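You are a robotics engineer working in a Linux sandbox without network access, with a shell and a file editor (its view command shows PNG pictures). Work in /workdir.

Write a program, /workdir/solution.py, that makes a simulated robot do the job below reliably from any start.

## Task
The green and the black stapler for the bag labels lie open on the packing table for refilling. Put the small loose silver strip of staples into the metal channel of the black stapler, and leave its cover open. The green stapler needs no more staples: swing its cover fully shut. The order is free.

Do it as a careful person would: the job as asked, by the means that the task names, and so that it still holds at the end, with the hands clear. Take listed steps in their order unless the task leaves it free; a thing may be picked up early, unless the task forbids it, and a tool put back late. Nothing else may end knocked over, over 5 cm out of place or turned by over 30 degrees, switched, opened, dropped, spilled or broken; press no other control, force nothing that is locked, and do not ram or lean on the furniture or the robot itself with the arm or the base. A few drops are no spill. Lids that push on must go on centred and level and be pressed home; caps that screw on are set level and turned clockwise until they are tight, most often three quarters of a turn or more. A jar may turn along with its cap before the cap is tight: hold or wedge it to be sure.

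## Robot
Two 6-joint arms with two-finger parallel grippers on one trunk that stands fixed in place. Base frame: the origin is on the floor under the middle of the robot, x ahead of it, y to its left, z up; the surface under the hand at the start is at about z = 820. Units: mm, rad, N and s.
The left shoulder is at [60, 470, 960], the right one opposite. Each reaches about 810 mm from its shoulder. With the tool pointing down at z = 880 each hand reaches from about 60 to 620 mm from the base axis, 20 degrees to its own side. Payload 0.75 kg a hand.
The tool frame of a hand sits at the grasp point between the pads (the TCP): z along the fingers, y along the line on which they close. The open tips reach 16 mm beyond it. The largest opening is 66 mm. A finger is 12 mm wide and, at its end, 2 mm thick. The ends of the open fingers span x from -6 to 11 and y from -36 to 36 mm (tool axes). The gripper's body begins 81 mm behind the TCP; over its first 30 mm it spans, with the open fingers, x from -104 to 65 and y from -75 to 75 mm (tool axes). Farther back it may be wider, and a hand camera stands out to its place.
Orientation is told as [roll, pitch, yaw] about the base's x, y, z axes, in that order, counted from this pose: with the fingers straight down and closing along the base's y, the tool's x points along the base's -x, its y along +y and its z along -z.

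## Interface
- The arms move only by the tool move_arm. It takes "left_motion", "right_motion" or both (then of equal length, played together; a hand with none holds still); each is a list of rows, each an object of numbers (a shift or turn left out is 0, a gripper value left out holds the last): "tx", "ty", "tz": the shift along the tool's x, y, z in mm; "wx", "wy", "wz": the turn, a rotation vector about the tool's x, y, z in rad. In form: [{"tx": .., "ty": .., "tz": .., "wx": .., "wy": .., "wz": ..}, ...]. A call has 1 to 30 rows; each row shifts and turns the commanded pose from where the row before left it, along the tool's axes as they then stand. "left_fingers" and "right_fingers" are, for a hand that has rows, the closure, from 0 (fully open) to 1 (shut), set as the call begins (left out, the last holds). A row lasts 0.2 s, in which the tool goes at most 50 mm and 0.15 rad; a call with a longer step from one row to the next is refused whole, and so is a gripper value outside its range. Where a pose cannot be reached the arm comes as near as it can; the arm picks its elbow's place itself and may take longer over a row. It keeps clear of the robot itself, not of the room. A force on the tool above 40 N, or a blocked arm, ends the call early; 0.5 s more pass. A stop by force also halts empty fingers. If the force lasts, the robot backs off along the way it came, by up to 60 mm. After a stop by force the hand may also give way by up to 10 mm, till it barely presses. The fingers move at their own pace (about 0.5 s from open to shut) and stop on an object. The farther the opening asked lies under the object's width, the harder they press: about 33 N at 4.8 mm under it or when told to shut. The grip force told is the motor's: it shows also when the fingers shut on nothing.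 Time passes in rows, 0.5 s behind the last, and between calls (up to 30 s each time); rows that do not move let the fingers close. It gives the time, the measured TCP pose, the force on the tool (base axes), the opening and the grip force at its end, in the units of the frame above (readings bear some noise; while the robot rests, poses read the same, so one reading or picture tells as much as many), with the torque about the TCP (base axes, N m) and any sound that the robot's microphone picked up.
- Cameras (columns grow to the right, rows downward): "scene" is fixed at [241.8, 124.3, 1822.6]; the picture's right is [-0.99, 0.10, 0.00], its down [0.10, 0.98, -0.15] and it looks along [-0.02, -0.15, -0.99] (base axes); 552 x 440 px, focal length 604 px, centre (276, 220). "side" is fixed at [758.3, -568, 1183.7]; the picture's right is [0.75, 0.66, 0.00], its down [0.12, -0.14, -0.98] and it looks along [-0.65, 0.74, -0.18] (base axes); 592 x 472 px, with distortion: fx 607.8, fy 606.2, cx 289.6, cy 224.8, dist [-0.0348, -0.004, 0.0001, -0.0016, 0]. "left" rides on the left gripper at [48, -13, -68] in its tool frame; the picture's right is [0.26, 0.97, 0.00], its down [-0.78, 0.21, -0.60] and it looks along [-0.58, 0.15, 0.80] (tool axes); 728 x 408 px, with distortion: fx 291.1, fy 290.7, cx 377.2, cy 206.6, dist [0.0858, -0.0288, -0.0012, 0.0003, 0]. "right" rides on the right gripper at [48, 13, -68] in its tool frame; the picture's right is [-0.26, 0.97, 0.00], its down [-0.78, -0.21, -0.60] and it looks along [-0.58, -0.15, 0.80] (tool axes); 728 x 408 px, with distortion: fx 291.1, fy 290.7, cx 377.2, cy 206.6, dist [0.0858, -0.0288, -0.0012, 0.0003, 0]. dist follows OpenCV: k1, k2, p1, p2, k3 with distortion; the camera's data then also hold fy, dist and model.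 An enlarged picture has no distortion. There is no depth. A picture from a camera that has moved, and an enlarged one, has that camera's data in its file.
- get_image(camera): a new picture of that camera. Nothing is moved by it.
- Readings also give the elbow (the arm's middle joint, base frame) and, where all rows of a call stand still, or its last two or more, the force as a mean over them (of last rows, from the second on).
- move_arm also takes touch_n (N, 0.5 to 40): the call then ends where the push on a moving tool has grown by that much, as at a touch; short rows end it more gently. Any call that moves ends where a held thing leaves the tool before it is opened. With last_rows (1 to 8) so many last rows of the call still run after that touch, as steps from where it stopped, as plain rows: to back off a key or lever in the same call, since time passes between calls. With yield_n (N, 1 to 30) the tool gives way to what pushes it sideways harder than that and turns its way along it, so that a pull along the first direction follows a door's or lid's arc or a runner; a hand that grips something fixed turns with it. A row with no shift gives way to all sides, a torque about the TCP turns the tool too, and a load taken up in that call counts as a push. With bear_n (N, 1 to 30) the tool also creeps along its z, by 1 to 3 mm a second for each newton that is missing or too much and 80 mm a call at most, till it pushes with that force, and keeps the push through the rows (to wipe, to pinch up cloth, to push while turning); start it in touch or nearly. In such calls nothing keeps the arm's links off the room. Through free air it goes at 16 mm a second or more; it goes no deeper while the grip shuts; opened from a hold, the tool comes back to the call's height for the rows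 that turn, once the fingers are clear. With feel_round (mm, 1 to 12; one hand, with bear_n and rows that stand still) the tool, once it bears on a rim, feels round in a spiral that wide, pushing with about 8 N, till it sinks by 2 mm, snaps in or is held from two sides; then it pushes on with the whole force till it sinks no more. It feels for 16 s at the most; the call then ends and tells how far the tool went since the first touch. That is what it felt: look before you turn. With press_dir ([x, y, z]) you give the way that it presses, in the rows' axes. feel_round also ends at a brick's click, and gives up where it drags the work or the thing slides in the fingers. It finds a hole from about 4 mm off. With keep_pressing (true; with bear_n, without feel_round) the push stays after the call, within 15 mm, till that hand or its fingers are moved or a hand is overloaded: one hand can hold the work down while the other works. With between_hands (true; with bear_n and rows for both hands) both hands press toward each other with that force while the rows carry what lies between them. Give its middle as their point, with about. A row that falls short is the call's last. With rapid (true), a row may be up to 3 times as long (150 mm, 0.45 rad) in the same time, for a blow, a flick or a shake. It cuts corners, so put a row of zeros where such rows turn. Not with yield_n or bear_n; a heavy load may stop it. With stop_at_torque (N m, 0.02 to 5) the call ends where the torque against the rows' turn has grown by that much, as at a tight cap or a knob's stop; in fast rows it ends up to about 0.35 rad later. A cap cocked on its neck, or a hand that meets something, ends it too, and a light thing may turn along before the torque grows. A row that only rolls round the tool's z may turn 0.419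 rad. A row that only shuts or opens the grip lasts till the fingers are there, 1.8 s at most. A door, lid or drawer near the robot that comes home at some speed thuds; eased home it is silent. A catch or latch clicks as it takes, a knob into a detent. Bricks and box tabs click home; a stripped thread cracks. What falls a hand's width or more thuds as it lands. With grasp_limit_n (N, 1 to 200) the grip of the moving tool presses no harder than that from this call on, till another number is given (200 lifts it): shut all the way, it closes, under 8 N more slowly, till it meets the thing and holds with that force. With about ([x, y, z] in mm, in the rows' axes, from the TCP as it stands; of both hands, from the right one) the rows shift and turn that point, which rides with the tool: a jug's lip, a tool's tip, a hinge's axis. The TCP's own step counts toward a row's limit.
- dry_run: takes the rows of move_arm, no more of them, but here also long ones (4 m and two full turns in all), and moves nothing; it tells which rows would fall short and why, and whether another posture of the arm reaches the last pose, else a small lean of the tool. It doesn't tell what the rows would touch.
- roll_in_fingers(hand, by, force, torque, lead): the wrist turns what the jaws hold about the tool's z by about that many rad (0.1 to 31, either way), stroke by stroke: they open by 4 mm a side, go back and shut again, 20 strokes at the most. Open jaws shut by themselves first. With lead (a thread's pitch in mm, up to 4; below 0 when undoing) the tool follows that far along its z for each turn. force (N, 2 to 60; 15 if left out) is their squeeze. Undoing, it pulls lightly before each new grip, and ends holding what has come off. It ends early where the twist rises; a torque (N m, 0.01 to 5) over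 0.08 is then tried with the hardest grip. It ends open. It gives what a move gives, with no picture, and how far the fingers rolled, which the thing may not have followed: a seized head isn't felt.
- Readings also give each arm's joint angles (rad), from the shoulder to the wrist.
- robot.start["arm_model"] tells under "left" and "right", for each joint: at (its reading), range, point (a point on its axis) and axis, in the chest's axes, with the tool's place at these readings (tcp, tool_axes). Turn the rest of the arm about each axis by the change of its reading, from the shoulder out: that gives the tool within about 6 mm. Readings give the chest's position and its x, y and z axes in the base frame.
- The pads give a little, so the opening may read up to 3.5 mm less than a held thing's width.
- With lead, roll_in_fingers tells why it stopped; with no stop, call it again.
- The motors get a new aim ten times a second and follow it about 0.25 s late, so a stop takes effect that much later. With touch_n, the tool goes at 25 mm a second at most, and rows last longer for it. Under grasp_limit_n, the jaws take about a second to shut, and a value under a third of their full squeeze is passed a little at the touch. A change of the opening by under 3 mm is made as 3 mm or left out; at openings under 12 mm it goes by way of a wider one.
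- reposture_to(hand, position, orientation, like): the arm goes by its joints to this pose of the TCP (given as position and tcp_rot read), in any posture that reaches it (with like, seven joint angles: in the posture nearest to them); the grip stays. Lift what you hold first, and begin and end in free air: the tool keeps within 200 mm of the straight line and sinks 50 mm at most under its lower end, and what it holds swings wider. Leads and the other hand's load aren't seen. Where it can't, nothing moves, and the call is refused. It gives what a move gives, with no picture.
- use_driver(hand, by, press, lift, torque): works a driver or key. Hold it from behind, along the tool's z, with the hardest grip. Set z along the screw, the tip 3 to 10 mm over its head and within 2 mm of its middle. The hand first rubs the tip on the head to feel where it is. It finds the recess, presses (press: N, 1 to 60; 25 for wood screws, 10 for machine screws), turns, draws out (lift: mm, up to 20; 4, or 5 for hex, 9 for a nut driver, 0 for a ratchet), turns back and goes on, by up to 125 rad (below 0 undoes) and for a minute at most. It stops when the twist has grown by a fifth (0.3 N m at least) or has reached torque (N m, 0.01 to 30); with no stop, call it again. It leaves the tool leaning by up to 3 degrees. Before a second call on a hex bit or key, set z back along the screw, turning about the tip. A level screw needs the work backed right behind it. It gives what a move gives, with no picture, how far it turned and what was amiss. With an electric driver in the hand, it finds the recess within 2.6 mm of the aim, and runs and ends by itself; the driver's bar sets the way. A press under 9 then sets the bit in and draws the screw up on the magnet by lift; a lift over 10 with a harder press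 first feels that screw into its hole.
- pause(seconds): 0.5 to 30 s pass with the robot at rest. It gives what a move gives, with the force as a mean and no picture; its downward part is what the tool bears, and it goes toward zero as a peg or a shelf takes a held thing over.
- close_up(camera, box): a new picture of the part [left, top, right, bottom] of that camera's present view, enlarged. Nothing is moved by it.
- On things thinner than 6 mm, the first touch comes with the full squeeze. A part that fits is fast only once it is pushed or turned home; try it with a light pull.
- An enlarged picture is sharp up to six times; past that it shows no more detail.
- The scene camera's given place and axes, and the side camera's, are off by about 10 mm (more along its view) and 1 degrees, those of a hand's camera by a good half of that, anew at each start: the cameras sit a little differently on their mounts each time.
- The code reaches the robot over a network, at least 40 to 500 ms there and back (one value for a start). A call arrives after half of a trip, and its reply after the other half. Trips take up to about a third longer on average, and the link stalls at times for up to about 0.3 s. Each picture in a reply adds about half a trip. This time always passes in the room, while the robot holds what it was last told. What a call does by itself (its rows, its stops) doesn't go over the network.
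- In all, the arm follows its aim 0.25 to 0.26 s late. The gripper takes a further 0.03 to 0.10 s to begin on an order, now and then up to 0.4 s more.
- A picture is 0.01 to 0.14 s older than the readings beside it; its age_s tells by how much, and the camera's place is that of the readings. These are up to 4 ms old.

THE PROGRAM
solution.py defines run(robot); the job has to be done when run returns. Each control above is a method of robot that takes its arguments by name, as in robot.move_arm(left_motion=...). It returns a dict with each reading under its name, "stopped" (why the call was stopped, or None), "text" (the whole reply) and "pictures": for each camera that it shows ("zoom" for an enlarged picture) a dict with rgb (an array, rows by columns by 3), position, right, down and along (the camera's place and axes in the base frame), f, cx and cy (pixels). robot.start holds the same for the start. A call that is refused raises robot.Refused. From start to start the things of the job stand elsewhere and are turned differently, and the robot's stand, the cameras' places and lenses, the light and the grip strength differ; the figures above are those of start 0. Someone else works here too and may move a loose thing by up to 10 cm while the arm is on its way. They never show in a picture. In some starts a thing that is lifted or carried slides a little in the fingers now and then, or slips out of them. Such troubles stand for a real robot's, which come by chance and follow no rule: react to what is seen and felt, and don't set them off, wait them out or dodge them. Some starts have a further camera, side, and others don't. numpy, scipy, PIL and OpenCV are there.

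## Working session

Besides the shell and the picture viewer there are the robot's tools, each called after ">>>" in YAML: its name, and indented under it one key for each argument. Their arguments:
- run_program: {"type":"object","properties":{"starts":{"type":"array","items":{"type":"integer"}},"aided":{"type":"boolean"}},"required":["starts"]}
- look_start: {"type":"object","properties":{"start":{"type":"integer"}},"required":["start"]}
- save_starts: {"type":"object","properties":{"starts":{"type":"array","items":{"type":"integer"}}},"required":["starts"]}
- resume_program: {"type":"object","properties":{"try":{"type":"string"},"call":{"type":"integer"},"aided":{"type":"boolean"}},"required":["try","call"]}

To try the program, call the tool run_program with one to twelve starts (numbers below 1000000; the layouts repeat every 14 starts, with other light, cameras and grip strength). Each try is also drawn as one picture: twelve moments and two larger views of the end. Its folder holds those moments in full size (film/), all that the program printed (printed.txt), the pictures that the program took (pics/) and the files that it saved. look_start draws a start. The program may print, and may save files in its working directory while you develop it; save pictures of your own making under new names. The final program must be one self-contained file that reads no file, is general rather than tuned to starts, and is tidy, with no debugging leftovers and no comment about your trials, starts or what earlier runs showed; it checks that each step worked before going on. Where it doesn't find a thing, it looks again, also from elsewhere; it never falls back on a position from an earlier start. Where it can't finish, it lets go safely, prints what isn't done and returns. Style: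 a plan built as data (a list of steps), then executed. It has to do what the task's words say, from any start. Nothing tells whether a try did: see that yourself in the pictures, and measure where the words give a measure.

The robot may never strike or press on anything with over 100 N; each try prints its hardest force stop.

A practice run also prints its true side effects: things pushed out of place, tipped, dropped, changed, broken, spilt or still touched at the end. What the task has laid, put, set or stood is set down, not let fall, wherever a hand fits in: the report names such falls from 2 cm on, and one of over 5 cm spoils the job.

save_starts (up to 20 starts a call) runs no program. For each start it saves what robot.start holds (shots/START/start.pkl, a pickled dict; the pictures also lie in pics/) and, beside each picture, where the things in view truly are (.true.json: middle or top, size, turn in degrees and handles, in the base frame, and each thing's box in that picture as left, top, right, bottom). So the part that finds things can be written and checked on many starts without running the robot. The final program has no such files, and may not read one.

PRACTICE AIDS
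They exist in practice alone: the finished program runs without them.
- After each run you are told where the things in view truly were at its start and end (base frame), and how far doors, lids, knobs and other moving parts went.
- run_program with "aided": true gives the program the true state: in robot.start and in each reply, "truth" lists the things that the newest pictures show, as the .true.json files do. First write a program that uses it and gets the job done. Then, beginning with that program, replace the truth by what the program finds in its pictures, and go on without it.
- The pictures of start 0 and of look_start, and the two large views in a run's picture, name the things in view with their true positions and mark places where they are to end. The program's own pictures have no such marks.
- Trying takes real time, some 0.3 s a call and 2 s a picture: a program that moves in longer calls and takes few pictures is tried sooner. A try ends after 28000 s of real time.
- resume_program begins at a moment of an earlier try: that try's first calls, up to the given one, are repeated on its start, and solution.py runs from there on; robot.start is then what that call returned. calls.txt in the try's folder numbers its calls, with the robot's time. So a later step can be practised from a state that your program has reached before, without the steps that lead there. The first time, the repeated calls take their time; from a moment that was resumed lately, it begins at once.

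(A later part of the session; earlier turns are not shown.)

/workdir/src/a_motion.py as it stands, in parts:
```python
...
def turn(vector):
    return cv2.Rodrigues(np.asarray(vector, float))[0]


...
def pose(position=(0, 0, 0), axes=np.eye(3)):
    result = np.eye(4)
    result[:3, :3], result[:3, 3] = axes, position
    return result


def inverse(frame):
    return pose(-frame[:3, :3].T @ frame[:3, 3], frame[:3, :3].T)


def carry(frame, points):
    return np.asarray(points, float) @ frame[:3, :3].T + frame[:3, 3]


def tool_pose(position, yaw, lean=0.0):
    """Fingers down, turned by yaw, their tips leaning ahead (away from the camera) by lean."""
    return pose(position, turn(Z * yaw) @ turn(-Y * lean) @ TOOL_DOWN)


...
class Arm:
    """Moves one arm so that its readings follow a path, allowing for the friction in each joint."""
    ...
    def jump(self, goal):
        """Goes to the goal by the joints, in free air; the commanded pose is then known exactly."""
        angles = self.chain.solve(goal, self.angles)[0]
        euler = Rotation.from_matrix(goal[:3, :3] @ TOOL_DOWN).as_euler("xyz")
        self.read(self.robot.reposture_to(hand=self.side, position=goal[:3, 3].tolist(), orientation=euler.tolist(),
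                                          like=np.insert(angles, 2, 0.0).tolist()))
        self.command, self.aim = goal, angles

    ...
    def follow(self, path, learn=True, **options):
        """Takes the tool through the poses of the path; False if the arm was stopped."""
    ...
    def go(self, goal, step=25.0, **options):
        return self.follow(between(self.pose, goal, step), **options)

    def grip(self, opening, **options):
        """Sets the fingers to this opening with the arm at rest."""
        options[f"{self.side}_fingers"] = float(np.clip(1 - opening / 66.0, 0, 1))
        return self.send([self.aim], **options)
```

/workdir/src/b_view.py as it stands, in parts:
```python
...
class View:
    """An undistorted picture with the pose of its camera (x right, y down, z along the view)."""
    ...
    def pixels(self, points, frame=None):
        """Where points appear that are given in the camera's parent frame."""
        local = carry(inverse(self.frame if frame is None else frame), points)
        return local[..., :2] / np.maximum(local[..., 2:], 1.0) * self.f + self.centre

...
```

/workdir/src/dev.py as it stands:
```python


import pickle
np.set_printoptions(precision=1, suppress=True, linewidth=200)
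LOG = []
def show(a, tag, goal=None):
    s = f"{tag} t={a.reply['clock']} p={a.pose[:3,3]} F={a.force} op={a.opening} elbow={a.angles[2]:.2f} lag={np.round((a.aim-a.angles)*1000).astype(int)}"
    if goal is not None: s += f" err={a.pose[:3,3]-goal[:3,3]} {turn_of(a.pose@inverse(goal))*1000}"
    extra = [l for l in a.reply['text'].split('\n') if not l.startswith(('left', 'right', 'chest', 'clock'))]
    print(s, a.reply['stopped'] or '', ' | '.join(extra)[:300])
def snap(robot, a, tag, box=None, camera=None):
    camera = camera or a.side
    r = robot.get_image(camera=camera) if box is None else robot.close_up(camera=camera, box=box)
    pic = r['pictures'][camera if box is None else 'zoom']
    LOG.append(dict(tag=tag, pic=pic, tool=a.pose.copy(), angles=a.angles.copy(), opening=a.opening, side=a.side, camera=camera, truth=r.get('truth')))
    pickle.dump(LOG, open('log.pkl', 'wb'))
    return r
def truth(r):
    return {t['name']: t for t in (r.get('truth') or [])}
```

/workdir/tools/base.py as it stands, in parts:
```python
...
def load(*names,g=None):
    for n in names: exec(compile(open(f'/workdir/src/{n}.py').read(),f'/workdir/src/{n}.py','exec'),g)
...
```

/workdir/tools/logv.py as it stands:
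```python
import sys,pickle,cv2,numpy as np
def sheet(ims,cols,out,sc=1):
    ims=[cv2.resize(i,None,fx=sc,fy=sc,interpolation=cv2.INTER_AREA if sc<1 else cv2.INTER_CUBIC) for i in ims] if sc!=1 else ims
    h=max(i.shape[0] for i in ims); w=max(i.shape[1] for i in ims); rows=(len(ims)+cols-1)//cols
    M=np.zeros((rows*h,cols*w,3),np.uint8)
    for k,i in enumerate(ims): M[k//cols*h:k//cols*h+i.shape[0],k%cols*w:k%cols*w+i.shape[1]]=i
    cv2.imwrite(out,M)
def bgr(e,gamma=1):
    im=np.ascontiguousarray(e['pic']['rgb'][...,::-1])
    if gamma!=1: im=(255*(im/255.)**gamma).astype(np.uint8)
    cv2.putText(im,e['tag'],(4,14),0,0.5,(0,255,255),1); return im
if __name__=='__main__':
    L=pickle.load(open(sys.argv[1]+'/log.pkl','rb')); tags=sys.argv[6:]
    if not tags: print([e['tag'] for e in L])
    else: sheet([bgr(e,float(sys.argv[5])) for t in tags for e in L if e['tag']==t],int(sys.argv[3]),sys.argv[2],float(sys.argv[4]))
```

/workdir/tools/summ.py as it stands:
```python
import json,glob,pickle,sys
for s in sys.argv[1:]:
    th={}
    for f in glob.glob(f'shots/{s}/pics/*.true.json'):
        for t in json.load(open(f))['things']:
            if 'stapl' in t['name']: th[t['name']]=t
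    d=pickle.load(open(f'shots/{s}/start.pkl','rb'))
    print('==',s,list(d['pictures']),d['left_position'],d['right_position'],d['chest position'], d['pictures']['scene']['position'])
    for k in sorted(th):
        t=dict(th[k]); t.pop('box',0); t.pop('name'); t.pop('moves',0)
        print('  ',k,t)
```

View /workdir/view/m2.png

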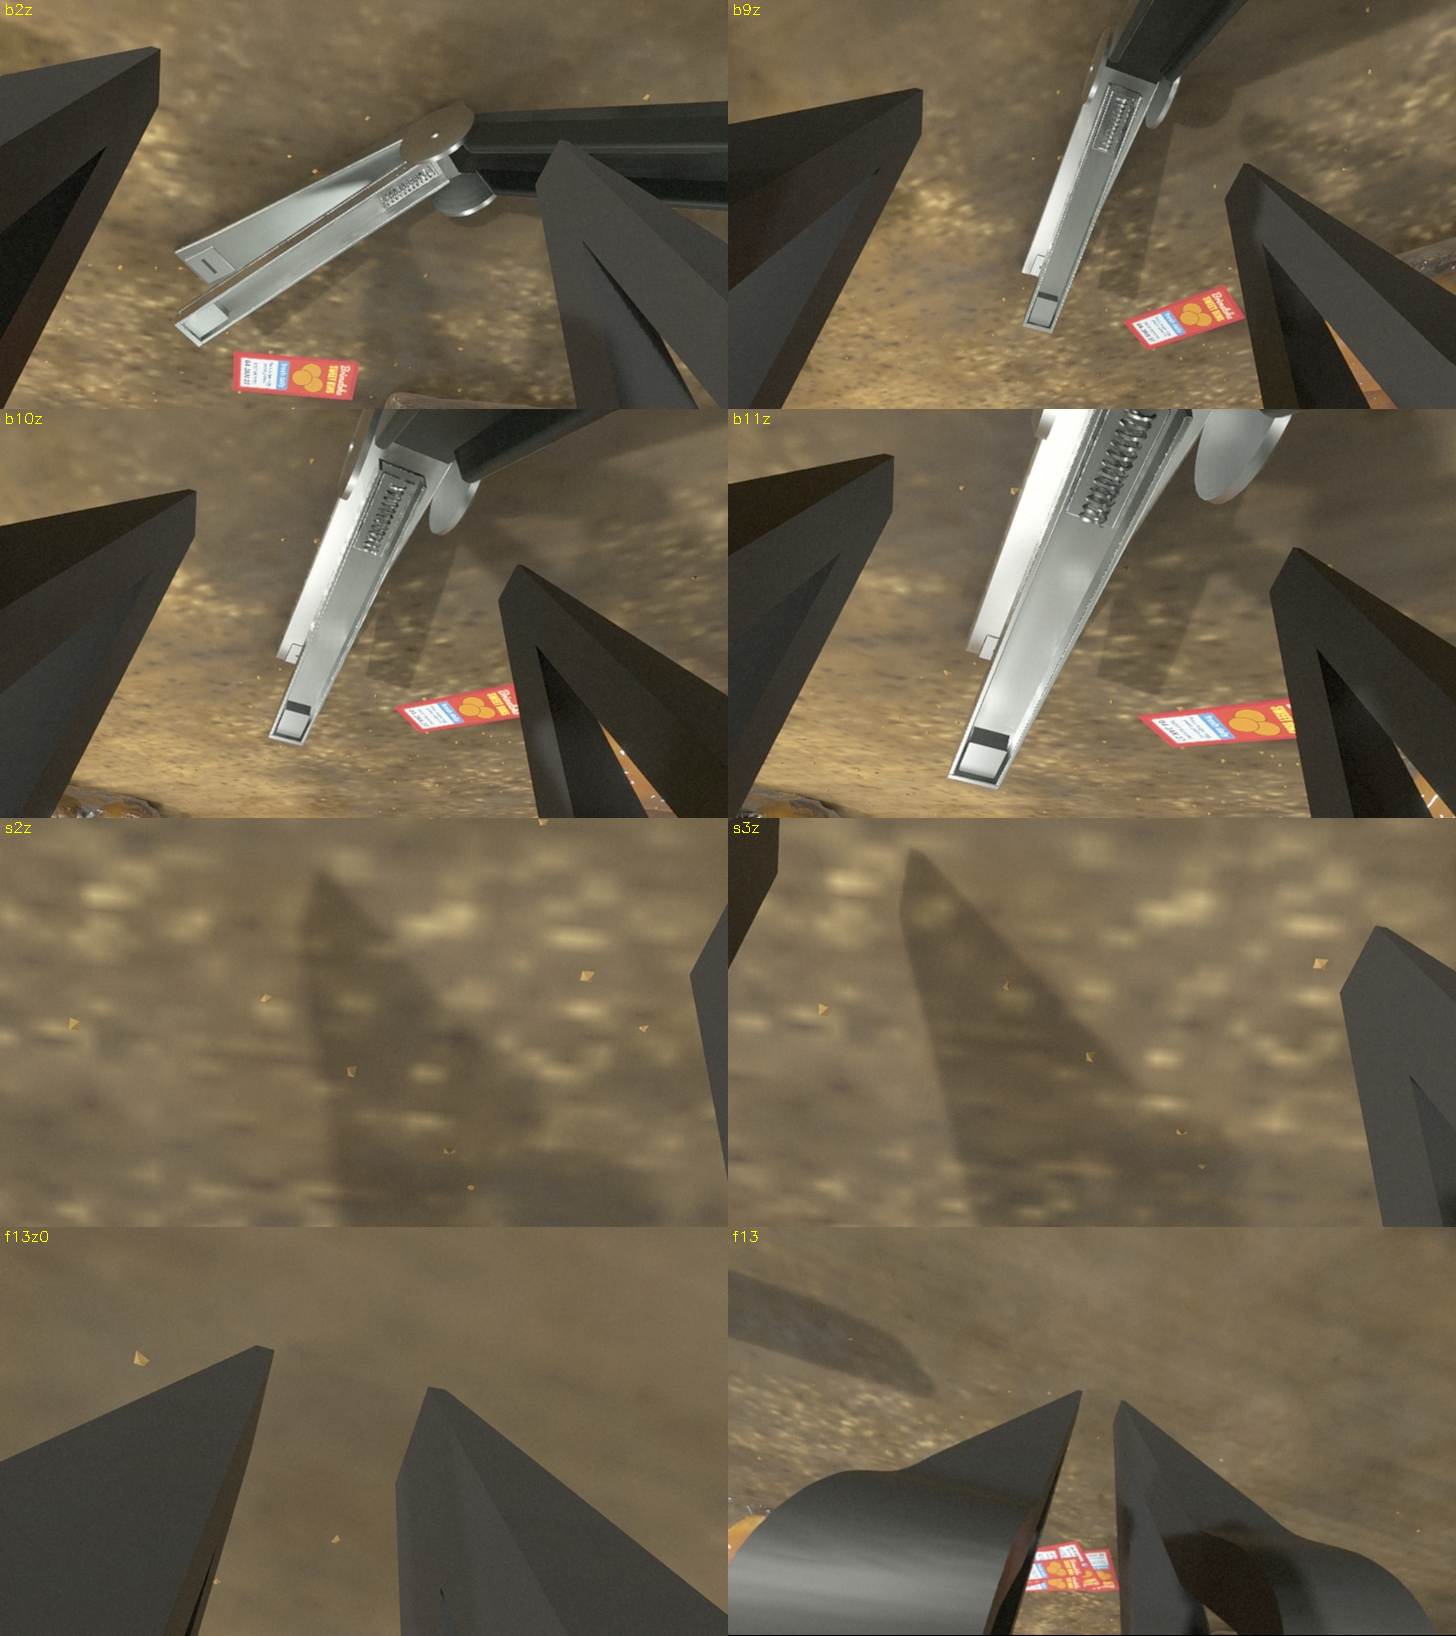

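```bash
cd /workdir; python3 tools/logv.py runs/007_start0 view/m2.png 2 1.0 0.55 b0z b4z b7z b8z b3z s1z; python3 - <<'E'
import pickle,numpy as np,json,glob
L={e['tag']:e for e in pickle.load(open('runs/007_start0/log.pkl','rb'))}
for t in ('b2','b2z','f66','f66z1'):
    p=L[t]['pic']; print(t,{k:(np.round(v,4).tolist() if k not in('model',) and v is not None else v) for k,v in p.items() if k!='rgb'})
S=set()
for f in glob.glob('shots/*/pics/*.true.json'):
    for t in json.load(open(f))['things']:
        if 'stap' in t['name'] and 'size' in t: S.add((t['name'],tuple(t['size'])))
print(S)
E
python3 tools/summ.py $(seq 0 13) | cut -c1-200; ls runs/006_start2 runs/006_start2/pics | head -40
```

```text
b2 {'position': [232.1, 20.3, 1011.4], 'right': [-0.1749, 0.9846, 0.0076], 'down': [0.792, 0.1361, 0.5952], 'along': [0.585, 0.1101, -0.8036], 'f': 291.1, 'cx': 377.2, 'cy': 206.6, 'fy': 290.7, 'dist': [0.0858, -0.0288, -0.0012, 0.0003, 0.0], 'model': 'radial', 'age_s': 0.031}
b2z {'position': [232.1, 20.2, 1011.4], 'right': [-0.1748, 0.9846, 0.0073], 'down': [0.7919, 0.1362, 0.5952], 'along': [0.585, 0.1098, -0.8035], 'f': 588.4, 'cx': 377.7, 'cy': 173.7, 'age_s': 0.022}
f66 {'position': [253.1, 288.3, 967.1], 'right': [-0.2507, 0.968, -0.0112], 'down': [0.7698, 0.2064, 0.6039], 'along': [0.5868, 0.1427, -0.797], 'f': 291.1, 'cx': 377.2, 'cy': 206.6, 'fy': 290.7, 'dist': [0.0858, -0.0288, -0.0012, 0.0003, 0.0], 'model': 'radial', 'age_s': 0.041}
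f66z1 {'position': [252.8, 288.7, 967.0], 'right': [-0.2511, 0.9679, -0.0104], 'down': [0.7703, 0.2063, 0.6033], 'along': [0.5861, 0.1435, -0.7975], 'f': 1167.8, 'cx': -5.7, 'cy': 210.6, 'age_s': 0.045}
{('green stapler', (120.0, 29.0, 30.0)), ('black stapler', (139.0, 29.0, 30.0)), ('staple strip', (25.0, 9.0, 5.0)), ('black stapler staple channel', (85.0, 11.0))}
== 0 ['scene', 'right', 'left', 'side'] [278.2, 83.2, 1117.8] [289.4, -204.3, 1161.1] [0.0, 0.0, 960.1] [ 241.8  124.3 1822.6]
   black stapler {'centre': [369.0, 41.0, 835.0], 'size': [139.0, 29.0, 30.0], 'yaw': -45.0, 'tilt': 0, 'foot_top_z': [820.0, 850.0]}
   black stapler cover {'centre': [295.0, 115.0, 872.0], 'handles': [[269.0, 141.0, 906.0]], 'axis': [-0.71, -0.71, 0.0], 'pivot': [330.0, 80.0, 839.0], 'now': 125.0, 'shut_open': [4.0, 125.0]}
   black stapler magazine {'centre': [372.0, 38.0, 845.0], 'axis': [-0.71, -0.71, 0.0], 'pivot': [330.0, 80.0, 839.0], 'now': 14.0, 'shut_open': [14.0, 0.0]}
   black stapler staple channel {'top': [382.0, 28.0, 848.0], 'size': [85.0, 11.0], 'yaw': -45.0}
   green stapler {'centre': [362.0, -182.0, 835.0], 'size': [120.0, 29.0, 30.0], 'yaw': -45.0, 'tilt': 0, 'foot_top_z': [820.0, 850.0]}
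   green stapler cover {'centre': [300.0, -120.0, 865.0], 'handles': [[278.0, -98.0, 894.0]], 'axis': [-0.71, -0.71, 0.0], 'pivot': [330.0, -150.0, 839.0], 'now': 125.0, 'shut_open': [4.0, 125.0]}
   green stapler magazine {'centre': [365.0, -185.0, 843.0], 'axis': [-0.71, -0.71, 0.0], 'pivot': [330.0, -150.0, 839.0], 'now': 14.0, 'shut_open': [14.0, 0.0]}
   staple strip {'centre': [419.0, 202.0, 822.0], 'size': [25.0, 9.0, 5.0], 'yaw': 165.0, 'tilt': 0, 'foot_top_z': [820.0, 825.0]}
== 1 ['scene', 'right', 'left', 'side'] [300.3, 469.9, 1161.8] [312.8, -278.5, 1164.9] [0.0, -0.0, 960.1] [ -55.7  206.3 1881.7]
   black stapler {'centre': [369.0, -59.0, 835.0], 'size': [139.0, 29.0, 30.0], 'yaw': -45.0, 'tilt': 0, 'foot_top_z': [820.0, 850.0]}
   black stapler cover {'centre': [295.0, 15.0, 872.0], 'handles': [[268.0, 42.0, 906.0]], 'axis': [-0.71, -0.71, 0.0], 'pivot': [330.0, -20.0, 839.0], 'now': 125.0, 'shut_open': [4.0, 125.0]}
   black stapler magazine {'centre': [372.0, -62.0, 845.0], 'axis': [-0.71, -0.71, 0.0], 'pivot': [330.0, -20.0, 839.0], 'now': 14.0, 'shut_open': [14.0, 0.0]}
   black stapler staple channel {'top': [382.0, -72.0, 848.0], 'size': [85.0, 11.0], 'yaw': -45.0}
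   green stapler {'centre': [362.0, -282.0, 835.0], 'size': [120.0, 29.0, 30.0], 'yaw': -45.0, 'tilt': 0, 'foot_top_z': [820.0, 850.0]}
   green stapler cover {'centre': [300.0, -220.0, 865.0], 'handles': [[278.0, -198.0, 894.0]], 'axis': [-0.71, -0.71, 0.0], 'pivot': [330.0, -250.0, 839.0], 'now': 125.0, 'shut_open': [4.0, 125.0]}
   green stapler magazine {'centre': [365.0, -285.0, 843.0], 'axis': [-0.71, -0.71, 0.0], 'pivot': [330.0, -250.0, 839.0], 'now': 14.0, 'shut_open': [14.0, 0.0]}
   staple strip {'centre': [232.0, 210.0, 822.0], 'size': [25.0, 9.0, 5.0], 'yaw': -56.0, 'tilt': 0, 'foot_top_z': [820.0, 825.0]}
== 2 ['scene', 'right', 'left', 'side'] [279.5, 80.4, 1117.7] [301.7, -185.9, 1119.6] [0.0, -0.2, 959.8] [  33.4  -83.8 1773.6]
   black stapler {'centre': [369.0, 41.0, 835.0], 'size': [139.0, 29.0, 30.0], 'yaw': -45.0, 'tilt': 0, 'foot_top_z': [820.0, 850.0]}
   black stapler cover {'centre': [295.0, 115.0, 872.0], 'handles': [[268.0, 142.0, 906.0]], 'axis': [-0.71, -0.71, 0.0], 'pivot': [330.0, 80.0, 839.0], 'now': 125.0, 'shut_open': [4.0, 125.0]}
   black stapler magazine {'centre': [372.0, 38.0, 845.0], 'axis': [-0.71, -0.71, 0.0], 'pivot': [330.0, 80.0, 839.0], 'now': 14.0, 'shut_open': [14.0, 0.0]}
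   black stapler staple channel {'top': [382.0, 28.0, 848.0], 'size': [85.0, 11.0], 'yaw': -45.0}
   green stapler {'centre': [362.0, -182.0, 835.0], 'size': [120.0, 29.0, 30.0], 'yaw': -45.0, 'tilt': 0, 'foot_top_z': [820.0, 850.0]}
   green stapler cover {'centre': [300.0, -120.0, 865.0], 'handles': [[278.0, -98.0, 894.0]], 'axis': [-0.71, -0.71, 0.0], 'pivot': [330.0, -150.0, 839.0], 'now': 125.0, 'shut_open': [4.0, 125.0]}
   green stapler magazine {'centre': [365.0, -185.0, 843.0], 'axis': [-0.71, -0.71, 0.0], 'pivot': [330.0, -150.0, 839.0], 'now': 14.0, 'shut_open': [14.0, 0.0]}
   staple drawer {'centre': [412.0, 80.0, 725.0], 'handles': [[210.0, 80.0, 738.0]], 'axis': [-1.0, 0.0, 0.0], 'now': 0.0, 'shut_open': [0.0, 300.0]}
   staple strip {'centre': [319.0, 237.0, 822.0], 'size': [25.0, 9.0, 5.0], 'yaw': -21.0, 'tilt': 0, 'foot_top_z': [820.0, 825.0]}
== 3 ['scene', 'right', 'left', 'side'] [397.2, 470.1, 1138.6] [310.8, -280.7, 1141.7] [-0.2, 0.0, 960.1] [  97.2  105.8 1871.1]
   black stapler staple channel {'top': [432.0, -22.0, 848.0], 'size': [85.0, 11.0], 'yaw': -45.0}
   green stapler {'centre': [412.0, -232.0, 835.0], 'size': [120.0, 29.0, 30.0], 'yaw': -45.0, 'tilt': 0, 'foot_top_z': [820.0, 850.0]}
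   green stapler cover {'centre': [350.0, -170.0, 865.0], 'handles': [[328.0, -148.0, 894.0]], 'axis': [-0.71, -0.71, 0.0], 'pivot': [380.0, -200.0, 839.0], 'now': 125.0, 'shut_open': [4.0, 125.0]}
   green stapler magazine {'centre': [415.0, -235.0, 843.0], 'axis': [-0.71, -0.71, 0.0], 'pivot': [380.0, -200.0, 839.0], 'now': 14.0, 'shut_open': [14.0, 0.0]}
   staple strip {'centre': [446.0, 44.0, 822.0], 'size': [25.0, 9.0, 5.0], 'yaw': 143.0, 'tilt': 0, 'foot_top_z': [820.0, 825.0]}
== 4 ['scene', 'right', 'left', 'side'] [271.9, 102.0, 1118.0] [308.8, -173.0, 1119.5] [0.0, -0.0, 959.8] [4.884e+02 1.100e+00 1.811e+03]
   black stapler {'centre': [369.0, 41.0, 835.0], 'size': [139.0, 29.0, 30.0], 'yaw': -45.0, 'tilt': 0, 'foot_top_z': [820.0, 850.0]}
   black stapler cover {'centre': [295.0, 115.0, 872.0], 'handles': [[268.0, 142.0, 906.0]], 'axis': [-0.71, -0.71, 0.0], 'pivot': [330.0, 80.0, 839.0], 'now': 125.0, 'shut_open': [4.0, 125.0]}
   black stapler magazine {'centre': [372.0, 38.0, 845.0], 'axis': [-0.71, -0.71, 0.0], 'pivot': [330.0, 80.0, 839.0], 'now': 14.0, 'shut_open': [14.0, 0.0]}
   black stapler staple channel {'top': [382.0, 28.0, 848.0], 'size': [85.0, 11.0], 'yaw': -45.0}
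   green stapler {'centre': [362.0, -182.0, 835.0], 'size': [120.0, 29.0, 30.0], 'yaw': -45.0, 'tilt': 0, 'foot_top_z': [820.0, 850.0]}
   green stapler cover {'centre': [300.0, -120.0, 865.0], 'handles': [[278.0, -98.0, 894.0]], 'axis': [-0.71, -0.71, 0.0], 'pivot': [330.0, -150.0, 839.0], 'now': 125.0, 'shut_open': [4.0, 125.0]}
   green stapler magazine {'centre': [365.0, -185.0, 843.0], 'axis': [-0.71, -0.71, 0.0], 'pivot': [330.0, -150.0, 839.0], 'now': 14.0, 'shut_open': [14.0, 0.0]}
   staple strip {'centre': [343.0, 351.0, 822.0], 'size': [25.0, 9.0, 5.0], 'yaw': -25.0, 'tilt': 0, 'foot_top_z': [820.0, 825.0]}
== 5 ['scene', 'right', 'left', 'side'] [285.7, 53.4, 1117.9] [260.7, -127.7, 1119.1] [-0.0, 0.0, 960.1] [ 180.1  260.2 2139. ]
   black stapler {'centre': [369.0, 41.0, 835.0], 'size': [139.0, 29.0, 30.0], 'yaw': -45.0, 'tilt': 0, 'foot_top_z': [820.0, 850.0]}
   black stapler cover {'centre': [295.0, 115.0, 872.0], 'handles': [[269.0, 141.0, 906.0]], 'axis': [-0.71, -0.71, 0.0], 'pivot': [330.0, 80.0, 839.0], 'now': 125.0, 'shut_open': [4.0, 125.0]}
   black stapler magazine {'centre': [372.0, 38.0, 845.0], 'axis': [-0.71, -0.71, 0.0], 'pivot': [330.0, 80.0, 839.0], 'now': 14.0, 'shut_open': [14.0, 0.0]}
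   black stapler staple channel {'top': [382.0, 28.0, 848.0], 'size': [85.0, 11.0], 'yaw': -45.0}
   green stapler {'centre': [362.0, -182.0, 835.0], 'size': [120.0, 29.0, 30.0], 'yaw': -45.0, 'tilt': 0, 'foot_top_z': [820.0, 850.0]}
   green stapler cover {'centre': [300.0, -120.0, 865.0], 'handles': [[278.0, -98.0, 894.0]], 'axis': [-0.71, -0.71, 0.0], 'pivot': [330.0, -150.0, 839.0], 'now': 125.0, 'shut_open': [4.0, 125.0]}
   green stapler magazine {'centre': [365.0, -185.0, 843.0], 'axis': [-0.71, -0.71, 0.0], 'pivot': [330.0, -150.0, 839.0], 'now': 14.0, 'shut_open': [14.0, 0.0]}
   staple strip {'centre': [366.0, 218.0, 822.0], 'size': [25.0, 9.0, 5.0], 'yaw': -89.0, 'tilt': 0, 'foot_top_z': [820.0, 825.0]}
== 6 ['scene', 'right', 'left', 'side'] [276.7, 87.0, 1118.9] [266.7, -113.7, 1118.7] [-0.1, -0.0, 959.9] [ 472.8  335.8 2130.8]
   black stapler {'centre': [369.0, 41.0, 835.0], 'size': [139.0, 29.0, 30.0], 'yaw': -45.0, 'tilt': 0, 'foot_top_z': [820.0, 850.0]}
   black stapler cover {'centre': [295.0, 115.0, 872.0], 'handles': [[269.0, 141.0, 906.0]], 'axis': [-0.71, -0.71, 0.0], 'pivot': [330.0, 80.0, 839.0], 'now': 125.0, 'shut_open': [4.0, 125.0]}
   black stapler magazine {'centre': [372.0, 38.0, 845.0], 'axis': [-0.71, -0.71, 0.0], 'pivot': [330.0, 80.0, 839.0], 'now': 14.0, 'shut_open': [14.0, 0.0]}
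   black stapler staple channel {'top': [382.0, 28.0, 848.0], 'size': [85.0, 11.0], 'yaw': -45.0}
   green stapler {'centre': [362.0, -182.0, 835.0], 'size': [120.0, 29.0, 30.0], 'yaw': -45.0, 'tilt': 0, 'foot_top_z': [820.0, 850.0]}
   green stapler cover {'centre': [300.0, -120.0, 865.0], 'handles': [[278.0, -98.0, 894.0]], 'axis': [-0.71, -0.71, 0.0], 'pivot': [330.0, -150.0, 839.0], 'now': 125.0, 'shut_open': [4.0, 125.0]}
   green stapler magazine {'centre': [365.0, -185.0, 843.0], 'axis': [-0.71, -0.71, 0.0], 'pivot': [330.0, -150.0, 839.0], 'now': 14.0, 'shut_open': [14.0, 0.0]}
   staple strip {'centre': [335.0, 316.0, 822.0], 'size': [25.0, 9.0, 5.0], 'yaw': -80.0, 'tilt': 0, 'foot_top_z': [820.0, 825.0]}
== 7 ['scene', 'right', 'left', 'side'] [396.7, 470.2, 1114.9] [343.8, -379.6, 1120.3] [-0.1, 0.0, 960.3] [  85.4 -185.7 1875.2]
   black stapler staple channel {'top': [432.0, -72.0, 848.0], 'size': [85.0, 11.0], 'yaw': -45.0}
   green stapler {'centre': [412.0, -282.0, 835.0], 'size': [120.0, 29.0, 30.0], 'yaw': -45.0, 'tilt': 0, 'foot_top_z': [820.0, 850.0]}
   green stapler cover {'centre': [350.0, -220.0, 865.0], 'handles': [[328.0, -198.0, 894.0]], 'axis': [-0.71, -0.71, 0.0], 'pivot': [380.0, -250.0, 839.0], 'now': 125.0, 'shut_open': [4.0, 125.0]}
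   green stapler magazine {'centre': [415.0, -285.0, 843.0], 'axis': [-0.71, -0.71, 0.0], 'pivot': [380.0, -250.0, 839.0], 'now': 14.0, 'shut_open': [14.0, 0.0]}
   staple strip {'centre': [438.0, 27.0, 822.0], 'size': [25.0, 9.0, 5.0], 'yaw': 31.0, 'tilt': 0, 'foot_top_z': [820.0, 825.0]}
== 8 ['scene', 'right', 'left', 'side'] [396.9, 469.5, 1117.7] [304.6, -286.9, 1120.1] [-0.1, 0.1, 960.0] [ -47.7  167.3 1860.4]
   black stapler cover {'centre': [345.0, 15.0, 872.0], 'handles': [[318.0, 42.0, 906.0]], 'axis': [-0.71, -0.71, 0.0], 'pivot': [380.0, -20.0, 839.0], 'now': 125.0, 'shut_open': [4.0, 125.0]}
   black stapler magazine {'centre': [422.0, -62.0, 845.0], 'axis': [-0.71, -0.71, 0.0], 'pivot': [380.0, -20.0, 839.0], 'now': 14.0, 'shut_open': [14.0, 0.0]}
   black stapler staple channel {'top': [432.0, -72.0, 848.0], 'size': [85.0, 11.0], 'yaw': -45.0}
   green stapler {'centre': [412.0, -282.0, 835.0], 'size': [120.0, 29.0, 30.0], 'yaw': -45.0, 'tilt': 0, 'foot_top_z': [820.0, 850.0]}
   green stapler cover {'centre': [350.0, -220.0, 865.0], 'handles': [[328.0, -198.0, 894.0]], 'axis': [-0.71, -0.71, 0.0], 'pivot': [380.0, -250.0, 839.0], 'now': 125.0, 'shut_open': [4.0, 125.0]}
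   green stapler magazine {'centre': [415.0, -285.0, 843.0], 'axis': [-0.71, -0.71, 0.0], 'pivot': [380.0, -250.0, 839.0], 'now': 14.0, 'shut_open': [14.0, 0.0]}
   staple strip {'centre': [314.0, 198.0, 822.0], 'size': [25.0, 9.0, 5.0], 'yaw': 78.0, 'tilt': 0, 'foot_top_z': [820.0, 825.0]}
== 9 ['scene', 'right', 'left', 'side'] [282.8, 65.1, 1118.2] [313.2, -276.9, 1146.7] [0.1, 0.1, 959.9] [ -59.8   28.9 1769.6]
   black stapler {'centre': [369.0, -9.0, 835.0], 'size': [139.0, 29.0, 30.0], 'yaw': -45.0, 'tilt': 0, 'foot_top_z': [820.0, 850.0]}
   black stapler cover {'centre': [295.0, 65.0, 872.0], 'handles': [[269.0, 91.0, 906.0]], 'axis': [-0.71, -0.71, 0.0], 'pivot': [330.0, 30.0, 839.0], 'now': 125.0, 'shut_open': [4.0, 125.0]}
   black stapler magazine {'centre': [372.0, -12.0, 845.0], 'axis': [-0.71, -0.71, 0.0], 'pivot': [330.0, 30.0, 839.0], 'now': 14.0, 'shut_open': [14.0, 0.0]}
   black stapler staple channel {'top': [382.0, -22.0, 848.0], 'size': [85.0, 11.0], 'yaw': -45.0}
   green stapler {'centre': [362.0, -232.0, 835.0], 'size': [120.0, 29.0, 30.0], 'yaw': -45.0, 'tilt': 0, 'foot_top_z': [820.0, 850.0]}
   green stapler cover {'centre': [300.0, -170.0, 865.0], 'handles': [[278.0, -148.0, 894.0]], 'axis': [-0.71, -0.71, 0.0], 'pivot': [330.0, -200.0, 839.0], 'now': 125.0, 'shut_open': [4.0, 125.0]}
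   green stapler magazine {'centre': [365.0, -235.0, 843.0], 'axis': [-0.71, -0.71, 0.0], 'pivot': [330.0, -200.0, 839.0], 'now': 14.0, 'shut_open': [14.0, 0.0]}
   staple strip {'centre': [262.0, 242.0, 822.0], 'size': [25.0, 9.0, 5.0], 'yaw': 146.0, 'tilt': 0, 'foot_top_z': [820.0, 825.0]}
== 10 ['scene', 'right', 'left', 'side'] [397.2, 469.7, 1116.1] [328.3, -260.4, 1120.0] [0.1, -0.0, 960.1] [ -43.5  230.2 1848.7]
   black stapler {'centre': [419.0, -59.0, 835.0], 'size': [139.0, 29.0, 30.0], 'yaw': -45.0, 'tilt': 0, 'foot_top_z': [820.0, 850.0]}
   black stapler cover {'centre': [345.0, 15.0, 872.0], 'handles': [[319.0, 41.0, 906.0]], 'axis': [-0.71, -0.71, 0.0], 'pivot': [380.0, -21.0, 839.0], 'now': 125.0, 'shut_open': [4.0, 125.0]}
   black stapler magazine {'centre': [422.0, -62.0, 845.0], 'axis': [-0.71, -0.71, 0.0], 'pivot': [380.0, -21.0, 839.0], 'now': 14.0, 'shut_open': [14.0, 0.0]}
   black stapler staple channel {'top': [432.0, -72.0, 848.0], 'size': [85.0, 11.0], 'yaw': -45.0}
   green stapler {'centre': [412.0, -282.0, 835.0], 'size': [120.0, 29.0, 30.0], 'yaw': -45.0, 'tilt': 0, 'foot_top_z': [820.0, 850.0]}
   green stapler cover {'centre': [350.0, -220.0, 865.0], 'handles': [[328.0, -198.0, 894.0]], 'axis': [-0.71, -0.71, 0.0], 'pivot': [380.0, -250.0, 839.0], 'now': 125.0, 'shut_open': [4.0, 125.0]}
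   green stapler magazine {'centre': [415.0, -285.0, 843.0], 'axis': [-0.71, -0.71, 0.0], 'pivot': [380.0, -250.0, 839.0], 'now': 14.0, 'shut_open': [14.0, 0.0]}
   staple strip {'centre': [415.0, 228.0, 822.0], 'size': [25.0, 9.0, 5.0], 'yaw': -100.0, 'tilt': 0, 'foot_top_z': [820.0, 825.0]}
== 11 ['scene', 'right', 'left', 'side'] [278.4, 82.2, 1118.6] [284.8, -210.9, 1120.0] [-0.0, 0.0, 960.0] [ 563.1  -42.2 1757.6]
   black stapler {'centre': [419.0, -9.0, 835.0], 'size': [139.0, 29.0, 30.0], 'yaw': -45.0, 'tilt': 0, 'foot_top_z': [820.0, 850.0]}
   black stapler cover {'centre': [345.0, 65.0, 872.0], 'handles': [[318.0, 92.0, 906.0]], 'axis': [-0.71, -0.71, 0.0], 'pivot': [380.0, 30.0, 839.0], 'now': 125.0, 'shut_open': [4.0, 125.0]}
   black stapler magazine {'centre': [422.0, -12.0, 845.0], 'axis': [-0.71, -0.71, 0.0], 'pivot': [380.0, 30.0, 839.0], 'now': 14.0, 'shut_open': [14.0, 0.0]}
   black stapler staple channel {'top': [432.0, -22.0, 848.0], 'size': [85.0, 11.0], 'yaw': -45.0}
   green stapler {'centre': [412.0, -232.0, 835.0], 'size': [120.0, 29.0, 30.0], 'yaw': -45.0, 'tilt': 0, 'foot_top_z': [820.0, 850.0]}
   green stapler cover {'centre': [350.0, -170.0, 865.0], 'handles': [[328.0, -148.0, 894.0]], 'axis': [-0.71, -0.71, 0.0], 'pivot': [380.0, -200.0, 839.0], 'now': 125.0, 'shut_open': [4.0, 125.0]}
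   green stapler magazine {'centre': [415.0, -235.0, 843.0], 'axis': [-0.71, -0.71, 0.0], 'pivot': [380.0, -200.0, 839.0], 'now': 14.0, 'shut_open': [14.0, 0.0]}
   staple drawer {'centre': [462.0, 30.0, 725.0], 'handles': [[260.0, 30.0, 738.0]], 'axis': [-1.0, 0.0, 0.0], 'now': 0.0, 'shut_open': [0.0, 300.0]}
   staple strip {'centre': [294.0, 229.0, 822.0], 'size': [25.0, 9.0, 5.0], 'yaw': -141.0, 'tilt': 0, 'foot_top_z': [820.0, 825.0]}
== 12 ['scene', 'right', 'left', 'side'] [396.9, 469.7, 1115.3] [325.2, -263.6, 1119.8] [0.0, 0.0, 960.0] [ 434.5   81.4 1882.9]
   black stapler magazine {'centre': [422.0, -12.0, 845.0], 'axis': [-0.71, -0.71, 0.0], 'pivot': [380.0, 29.0, 839.0], 'now': 14.0, 'shut_open': [14.0, 0.0]}
   black stapler staple channel {'top': [432.0, -22.0, 848.0], 'size': [85.0, 11.0], 'yaw': -45.0}
   green stapler {'centre': [412.0, -232.0, 835.0], 'size': [120.0, 29.0, 30.0], 'yaw': -45.0, 'tilt': 0, 'foot_top_z': [820.0, 850.0]}
   green stapler cover {'centre': [350.0, -170.0, 865.0], 'handles': [[328.0, -148.0, 894.0]], 'axis': [-0.71, -0.71, 0.0], 'pivot': [380.0, -200.0, 839.0], 'now': 125.0, 'shut_open': [4.0, 125.0]}
   green stapler magazine {'centre': [415.0, -235.0, 843.0], 'axis': [-0.71, -0.71, 0.0], 'pivot': [380.0, -200.0, 839.0], 'now': 14.0, 'shut_open': [14.0, 0.0]}
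   staple strip {'centre': [447.0, 35.0, 822.0], 'size': [25.0, 9.0, 5.0], 'yaw': -135.0, 'tilt': 0, 'foot_top_z': [820.0, 825.0]}
== 13 ['scene', 'right', 'left', 'side'] [282.5, 66.9, 1118.3] [260.7, -127.4, 1119.7] [0.1, -0.1, 959.9] [ 498.3  -25.6 1748.8]
   black stapler {'centre': [369.0, 41.0, 835.0], 'size': [139.0, 29.0, 30.0], 'yaw': -45.0, 'tilt': 0, 'foot_top_z': [820.0, 850.0]}
   black stapler cover {'centre': [295.0, 115.0, 872.0], 'handles': [[269.0, 141.0, 906.0]], 'axis': [-0.71, -0.71, 0.0], 'pivot': [330.0, 80.0, 839.0], 'now': 125.0, 'shut_open': [4.0, 125.0]}
   black stapler magazine {'centre': [372.0, 38.0, 845.0], 'axis': [-0.71, -0.71, 0.0], 'pivot': [330.0, 80.0, 839.0], 'now': 14.0, 'shut_open': [14.0, 0.0]}
   black stapler staple channel {'top': [382.0, 28.0, 848.0], 'size': [85.0, 11.0], 'yaw': -45.0}
   green stapler {'centre': [362.0, -182.0, 835.0], 'size': [120.0, 29.0, 30.0], 'yaw': -45.0, 'tilt': 0, 'foot_top_z': [820.0, 850.0]}
   green stapler cover {'centre': [300.0, -120.0, 865.0], 'handles': [[278.0, -98.0, 894.0]], 'axis': [-0.71, -0.71, 0.0], 'pivot': [330.0, -150.0, 839.0], 'now': 125.0, 'shut_open': [4.0, 125.0]}
   green stapler magazine {'centre': [365.0, -185.0, 843.0], 'axis': [-0.71, -0.71, 0.0], 'pivot': [330.0, -150.0, 839.0], 'now': 14.0, 'shut_open': [14.0, 0.0]}
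   staple strip {'centre': [266.0, 259.0, 822.0], 'size': [25.0, 9.0, 5.0], 'yaw': -109.0, 'tilt': 0, 'foot_top_z': [820.0, 825.0]}
runs/006_start2:
calls.txt
film
film.png
log.pkl
pics
printed.txt
solution.py

runs/006_start2/pics:
000_left.json
000_left.png
000_right.json
000_right.png
000_scene.json
000_scene.png
000_side.json
000_side.png
007_side.json
007_side.png
009_side.json
009_side.png
013_side.json
013_side.png
019_side.json
019_side.png
022_side.json
022_side.png
025_side.json
025_side.png
030_side.json
030_side.png
033_side.json
033_side.png
035_side.json
035_side.png
037_side.json
037_side.png
039_side.json
039_side.png
```

View /workdir/view/m2.png

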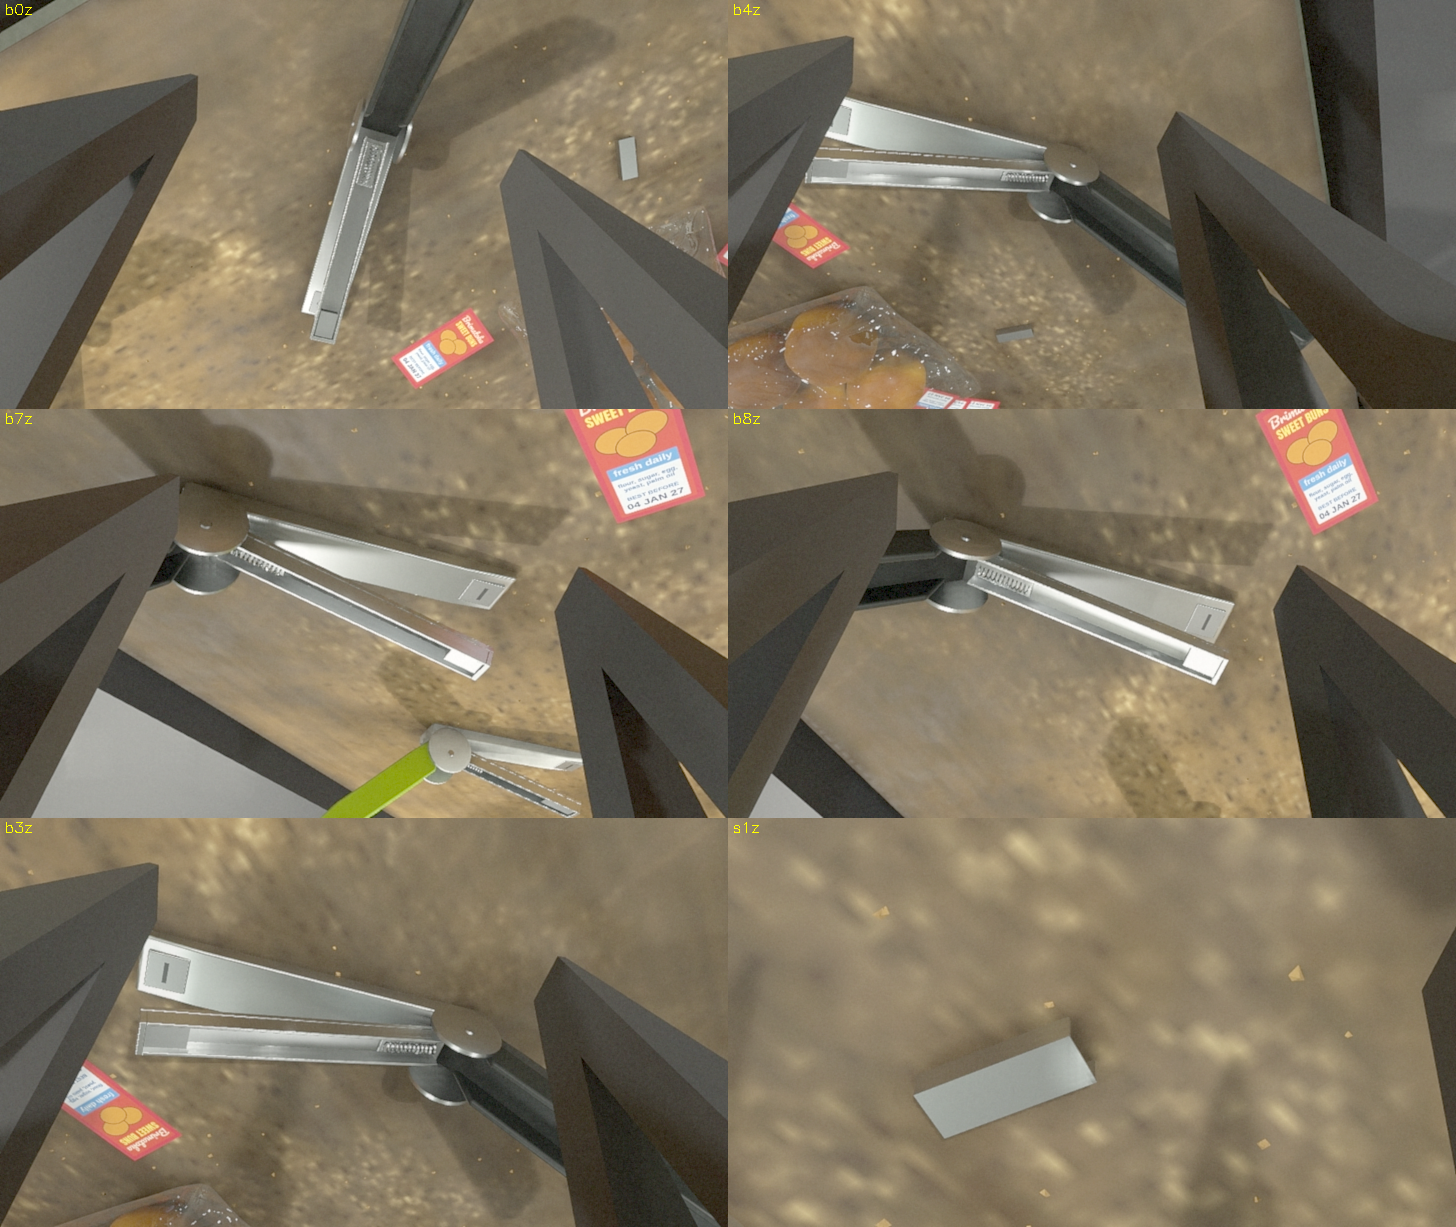

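```bash
cd /workdir; cat > src/t_data.py <<'E'
def run(robot):
    A=Arm(robot,'left'); B=Arm(robot,'right')
    A.jump(tool_pose([300,520,1120],0)); B.jump(tool_pose([300,-520,1120],0))
    t=truth(snap(robot,A,'scene',camera='scene')); t={**truth(robot.start),**t}
    yaw=-np.pi/4; u=np.array([np.cos(yaw),np.sin(yaw),0]); v=np.cross(Z,u)
    TIP=pose([0,0,-16])
    def zoom(a,tag,point,k,camera=None):
        if camera: W=View(LOG[0]['pic'])
        else:
            W=View(robot.start['pictures'][a.side]); a0=Arm(robot,a.side); W.frame=a.pose@inverse(a0.pose)@W.frame
        h=W.size/2/k; p=np.clip(W.pixels(point),h,W.size-h)
        return snap(robot,a,tag,box=[int(q) for q in np.r_[p-h,p+h]],camera=camera)
    for y in (-220,0,220): zoom(A,f'scene{y}',np.array([380,y,820.]),2,'scene')
    def aim(a,point,yw,lean,dist):
        sg=1 if a.side=='left' else -1
        T=tool_pose([0,0,0],yw,np.radians(lean)); c=T[:3,:3]@np.array([48,-13*sg,-68]); d=T[:3,:3]@np.array([-0.45,0.15*sg,0.88])
        T[:3,3]=point-d*dist-c; return T
    # green
    def at(r,ang,off,lean):
        a=np.radians(ang); d=u*np.cos(a)+Z*np.sin(a); n=-u*np.sin(a)+Z*np.cos(a)
        return tool_pose(piv+d*r+n*off,yaw,np.radians(lean))@TIP
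    for k in range(3):
        piv=np.array(t['green stapler cover']['pivot'],float); now=t['green stapler cover']['now']+14
        c=piv+u*(15+15*k)+Z*20; T=aim(B,c,yaw+0.9,0,260)
        B.jump(T) if k==0 else B.go(T)
        t.update(truth(snap(robot,B,f'g{k}o')))
        if k==0:
            zoom(B,'cr66',carry(B.pose,[0,0,8]),2); B.grip(10); zoom(B,'cr10',carry(B.pose,[0,0,8]),2); B.grip(60)
        if k==2: break
        g=at(80,now,4 if k==0 else -2,30); hi=g@pose([0,0,-70])
        B.go(hi); snap(robot,B,f'g{k}p')
        B.go(g); B.go(g); B.grip(0,grasp_limit_n=10)
        T0=B.pose.copy(); P=pose(piv)
        B.follow([P@pose(axes=turn(v*np.radians(a)))@inverse(P)@T0 for a in np.arange(3,61 if k==0 else now-21,3)]); print('click' in B.reply['text'],end=' ')
        B.grip(60); B.go(B.pose@pose([0,0,-70])); t.update(truth(snap(robot,B,f'g{k}r')))
    B.go(tool_pose([300,-480,1100],0))
    piv=np.array(t['black stapler cover']['pivot'],float)
    c=piv+u*30+Z*10
    A.jump(aim(A,c,yaw,10,300)); t.update(truth(snap(robot,A,'b0')))
    zoom(A,'cl66',carry(A.pose,[0,0,8]),2); A.grip(10); zoom(A,'cl10',carry(A.pose,[0,0,8]),2)
    goal=tool_pose(piv+u*64+Z*14,yaw,np.radians(22))@TIP
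    for k,h in enumerate((80,45,20)):
        A.go(goal@pose([0,0,-h])); zoom(A,f'b{k+1}',piv+u*45+Z*10,1.5+0.25*k)
    A.go(goal@pose([0,0,-130]))
    A.grip(24)
    sp=np.array(t['staple strip']['centre'],float); syaw=(np.radians(t['staple strip']['yaw'])+np.pi/2+0.5)%np.pi-np.pi/2-0.5
    A.go(aim(A,sp,syaw,0,260)); t.update(truth(snap(robot,A,'s0')))
    sp=np.array(t['staple strip']['centre'],float); syaw=(np.radians(t['staple strip']['yaw'])+np.pi/2+0.5)%np.pi-np.pi/2-0.5
    for k,h in enumerate((70,35)):
        if np.linalg.norm((sp-piv+u*50)[:2])<130 and h<60: break
        A.go(tool_pose(sp+Z*h,syaw,0.1)@TIP); zoom(A,f's{k+1}',sp,2)
E
cat tools/build.sh; tools/build.sh src/a_motion.py src/b_view.py src/dev.py src/t_data.py
```

```text
#!/bin/bash
cd /workdir; cat "$@" > solution.py; python3 -m py_compile solution.py && rm -rf __pycache__
```

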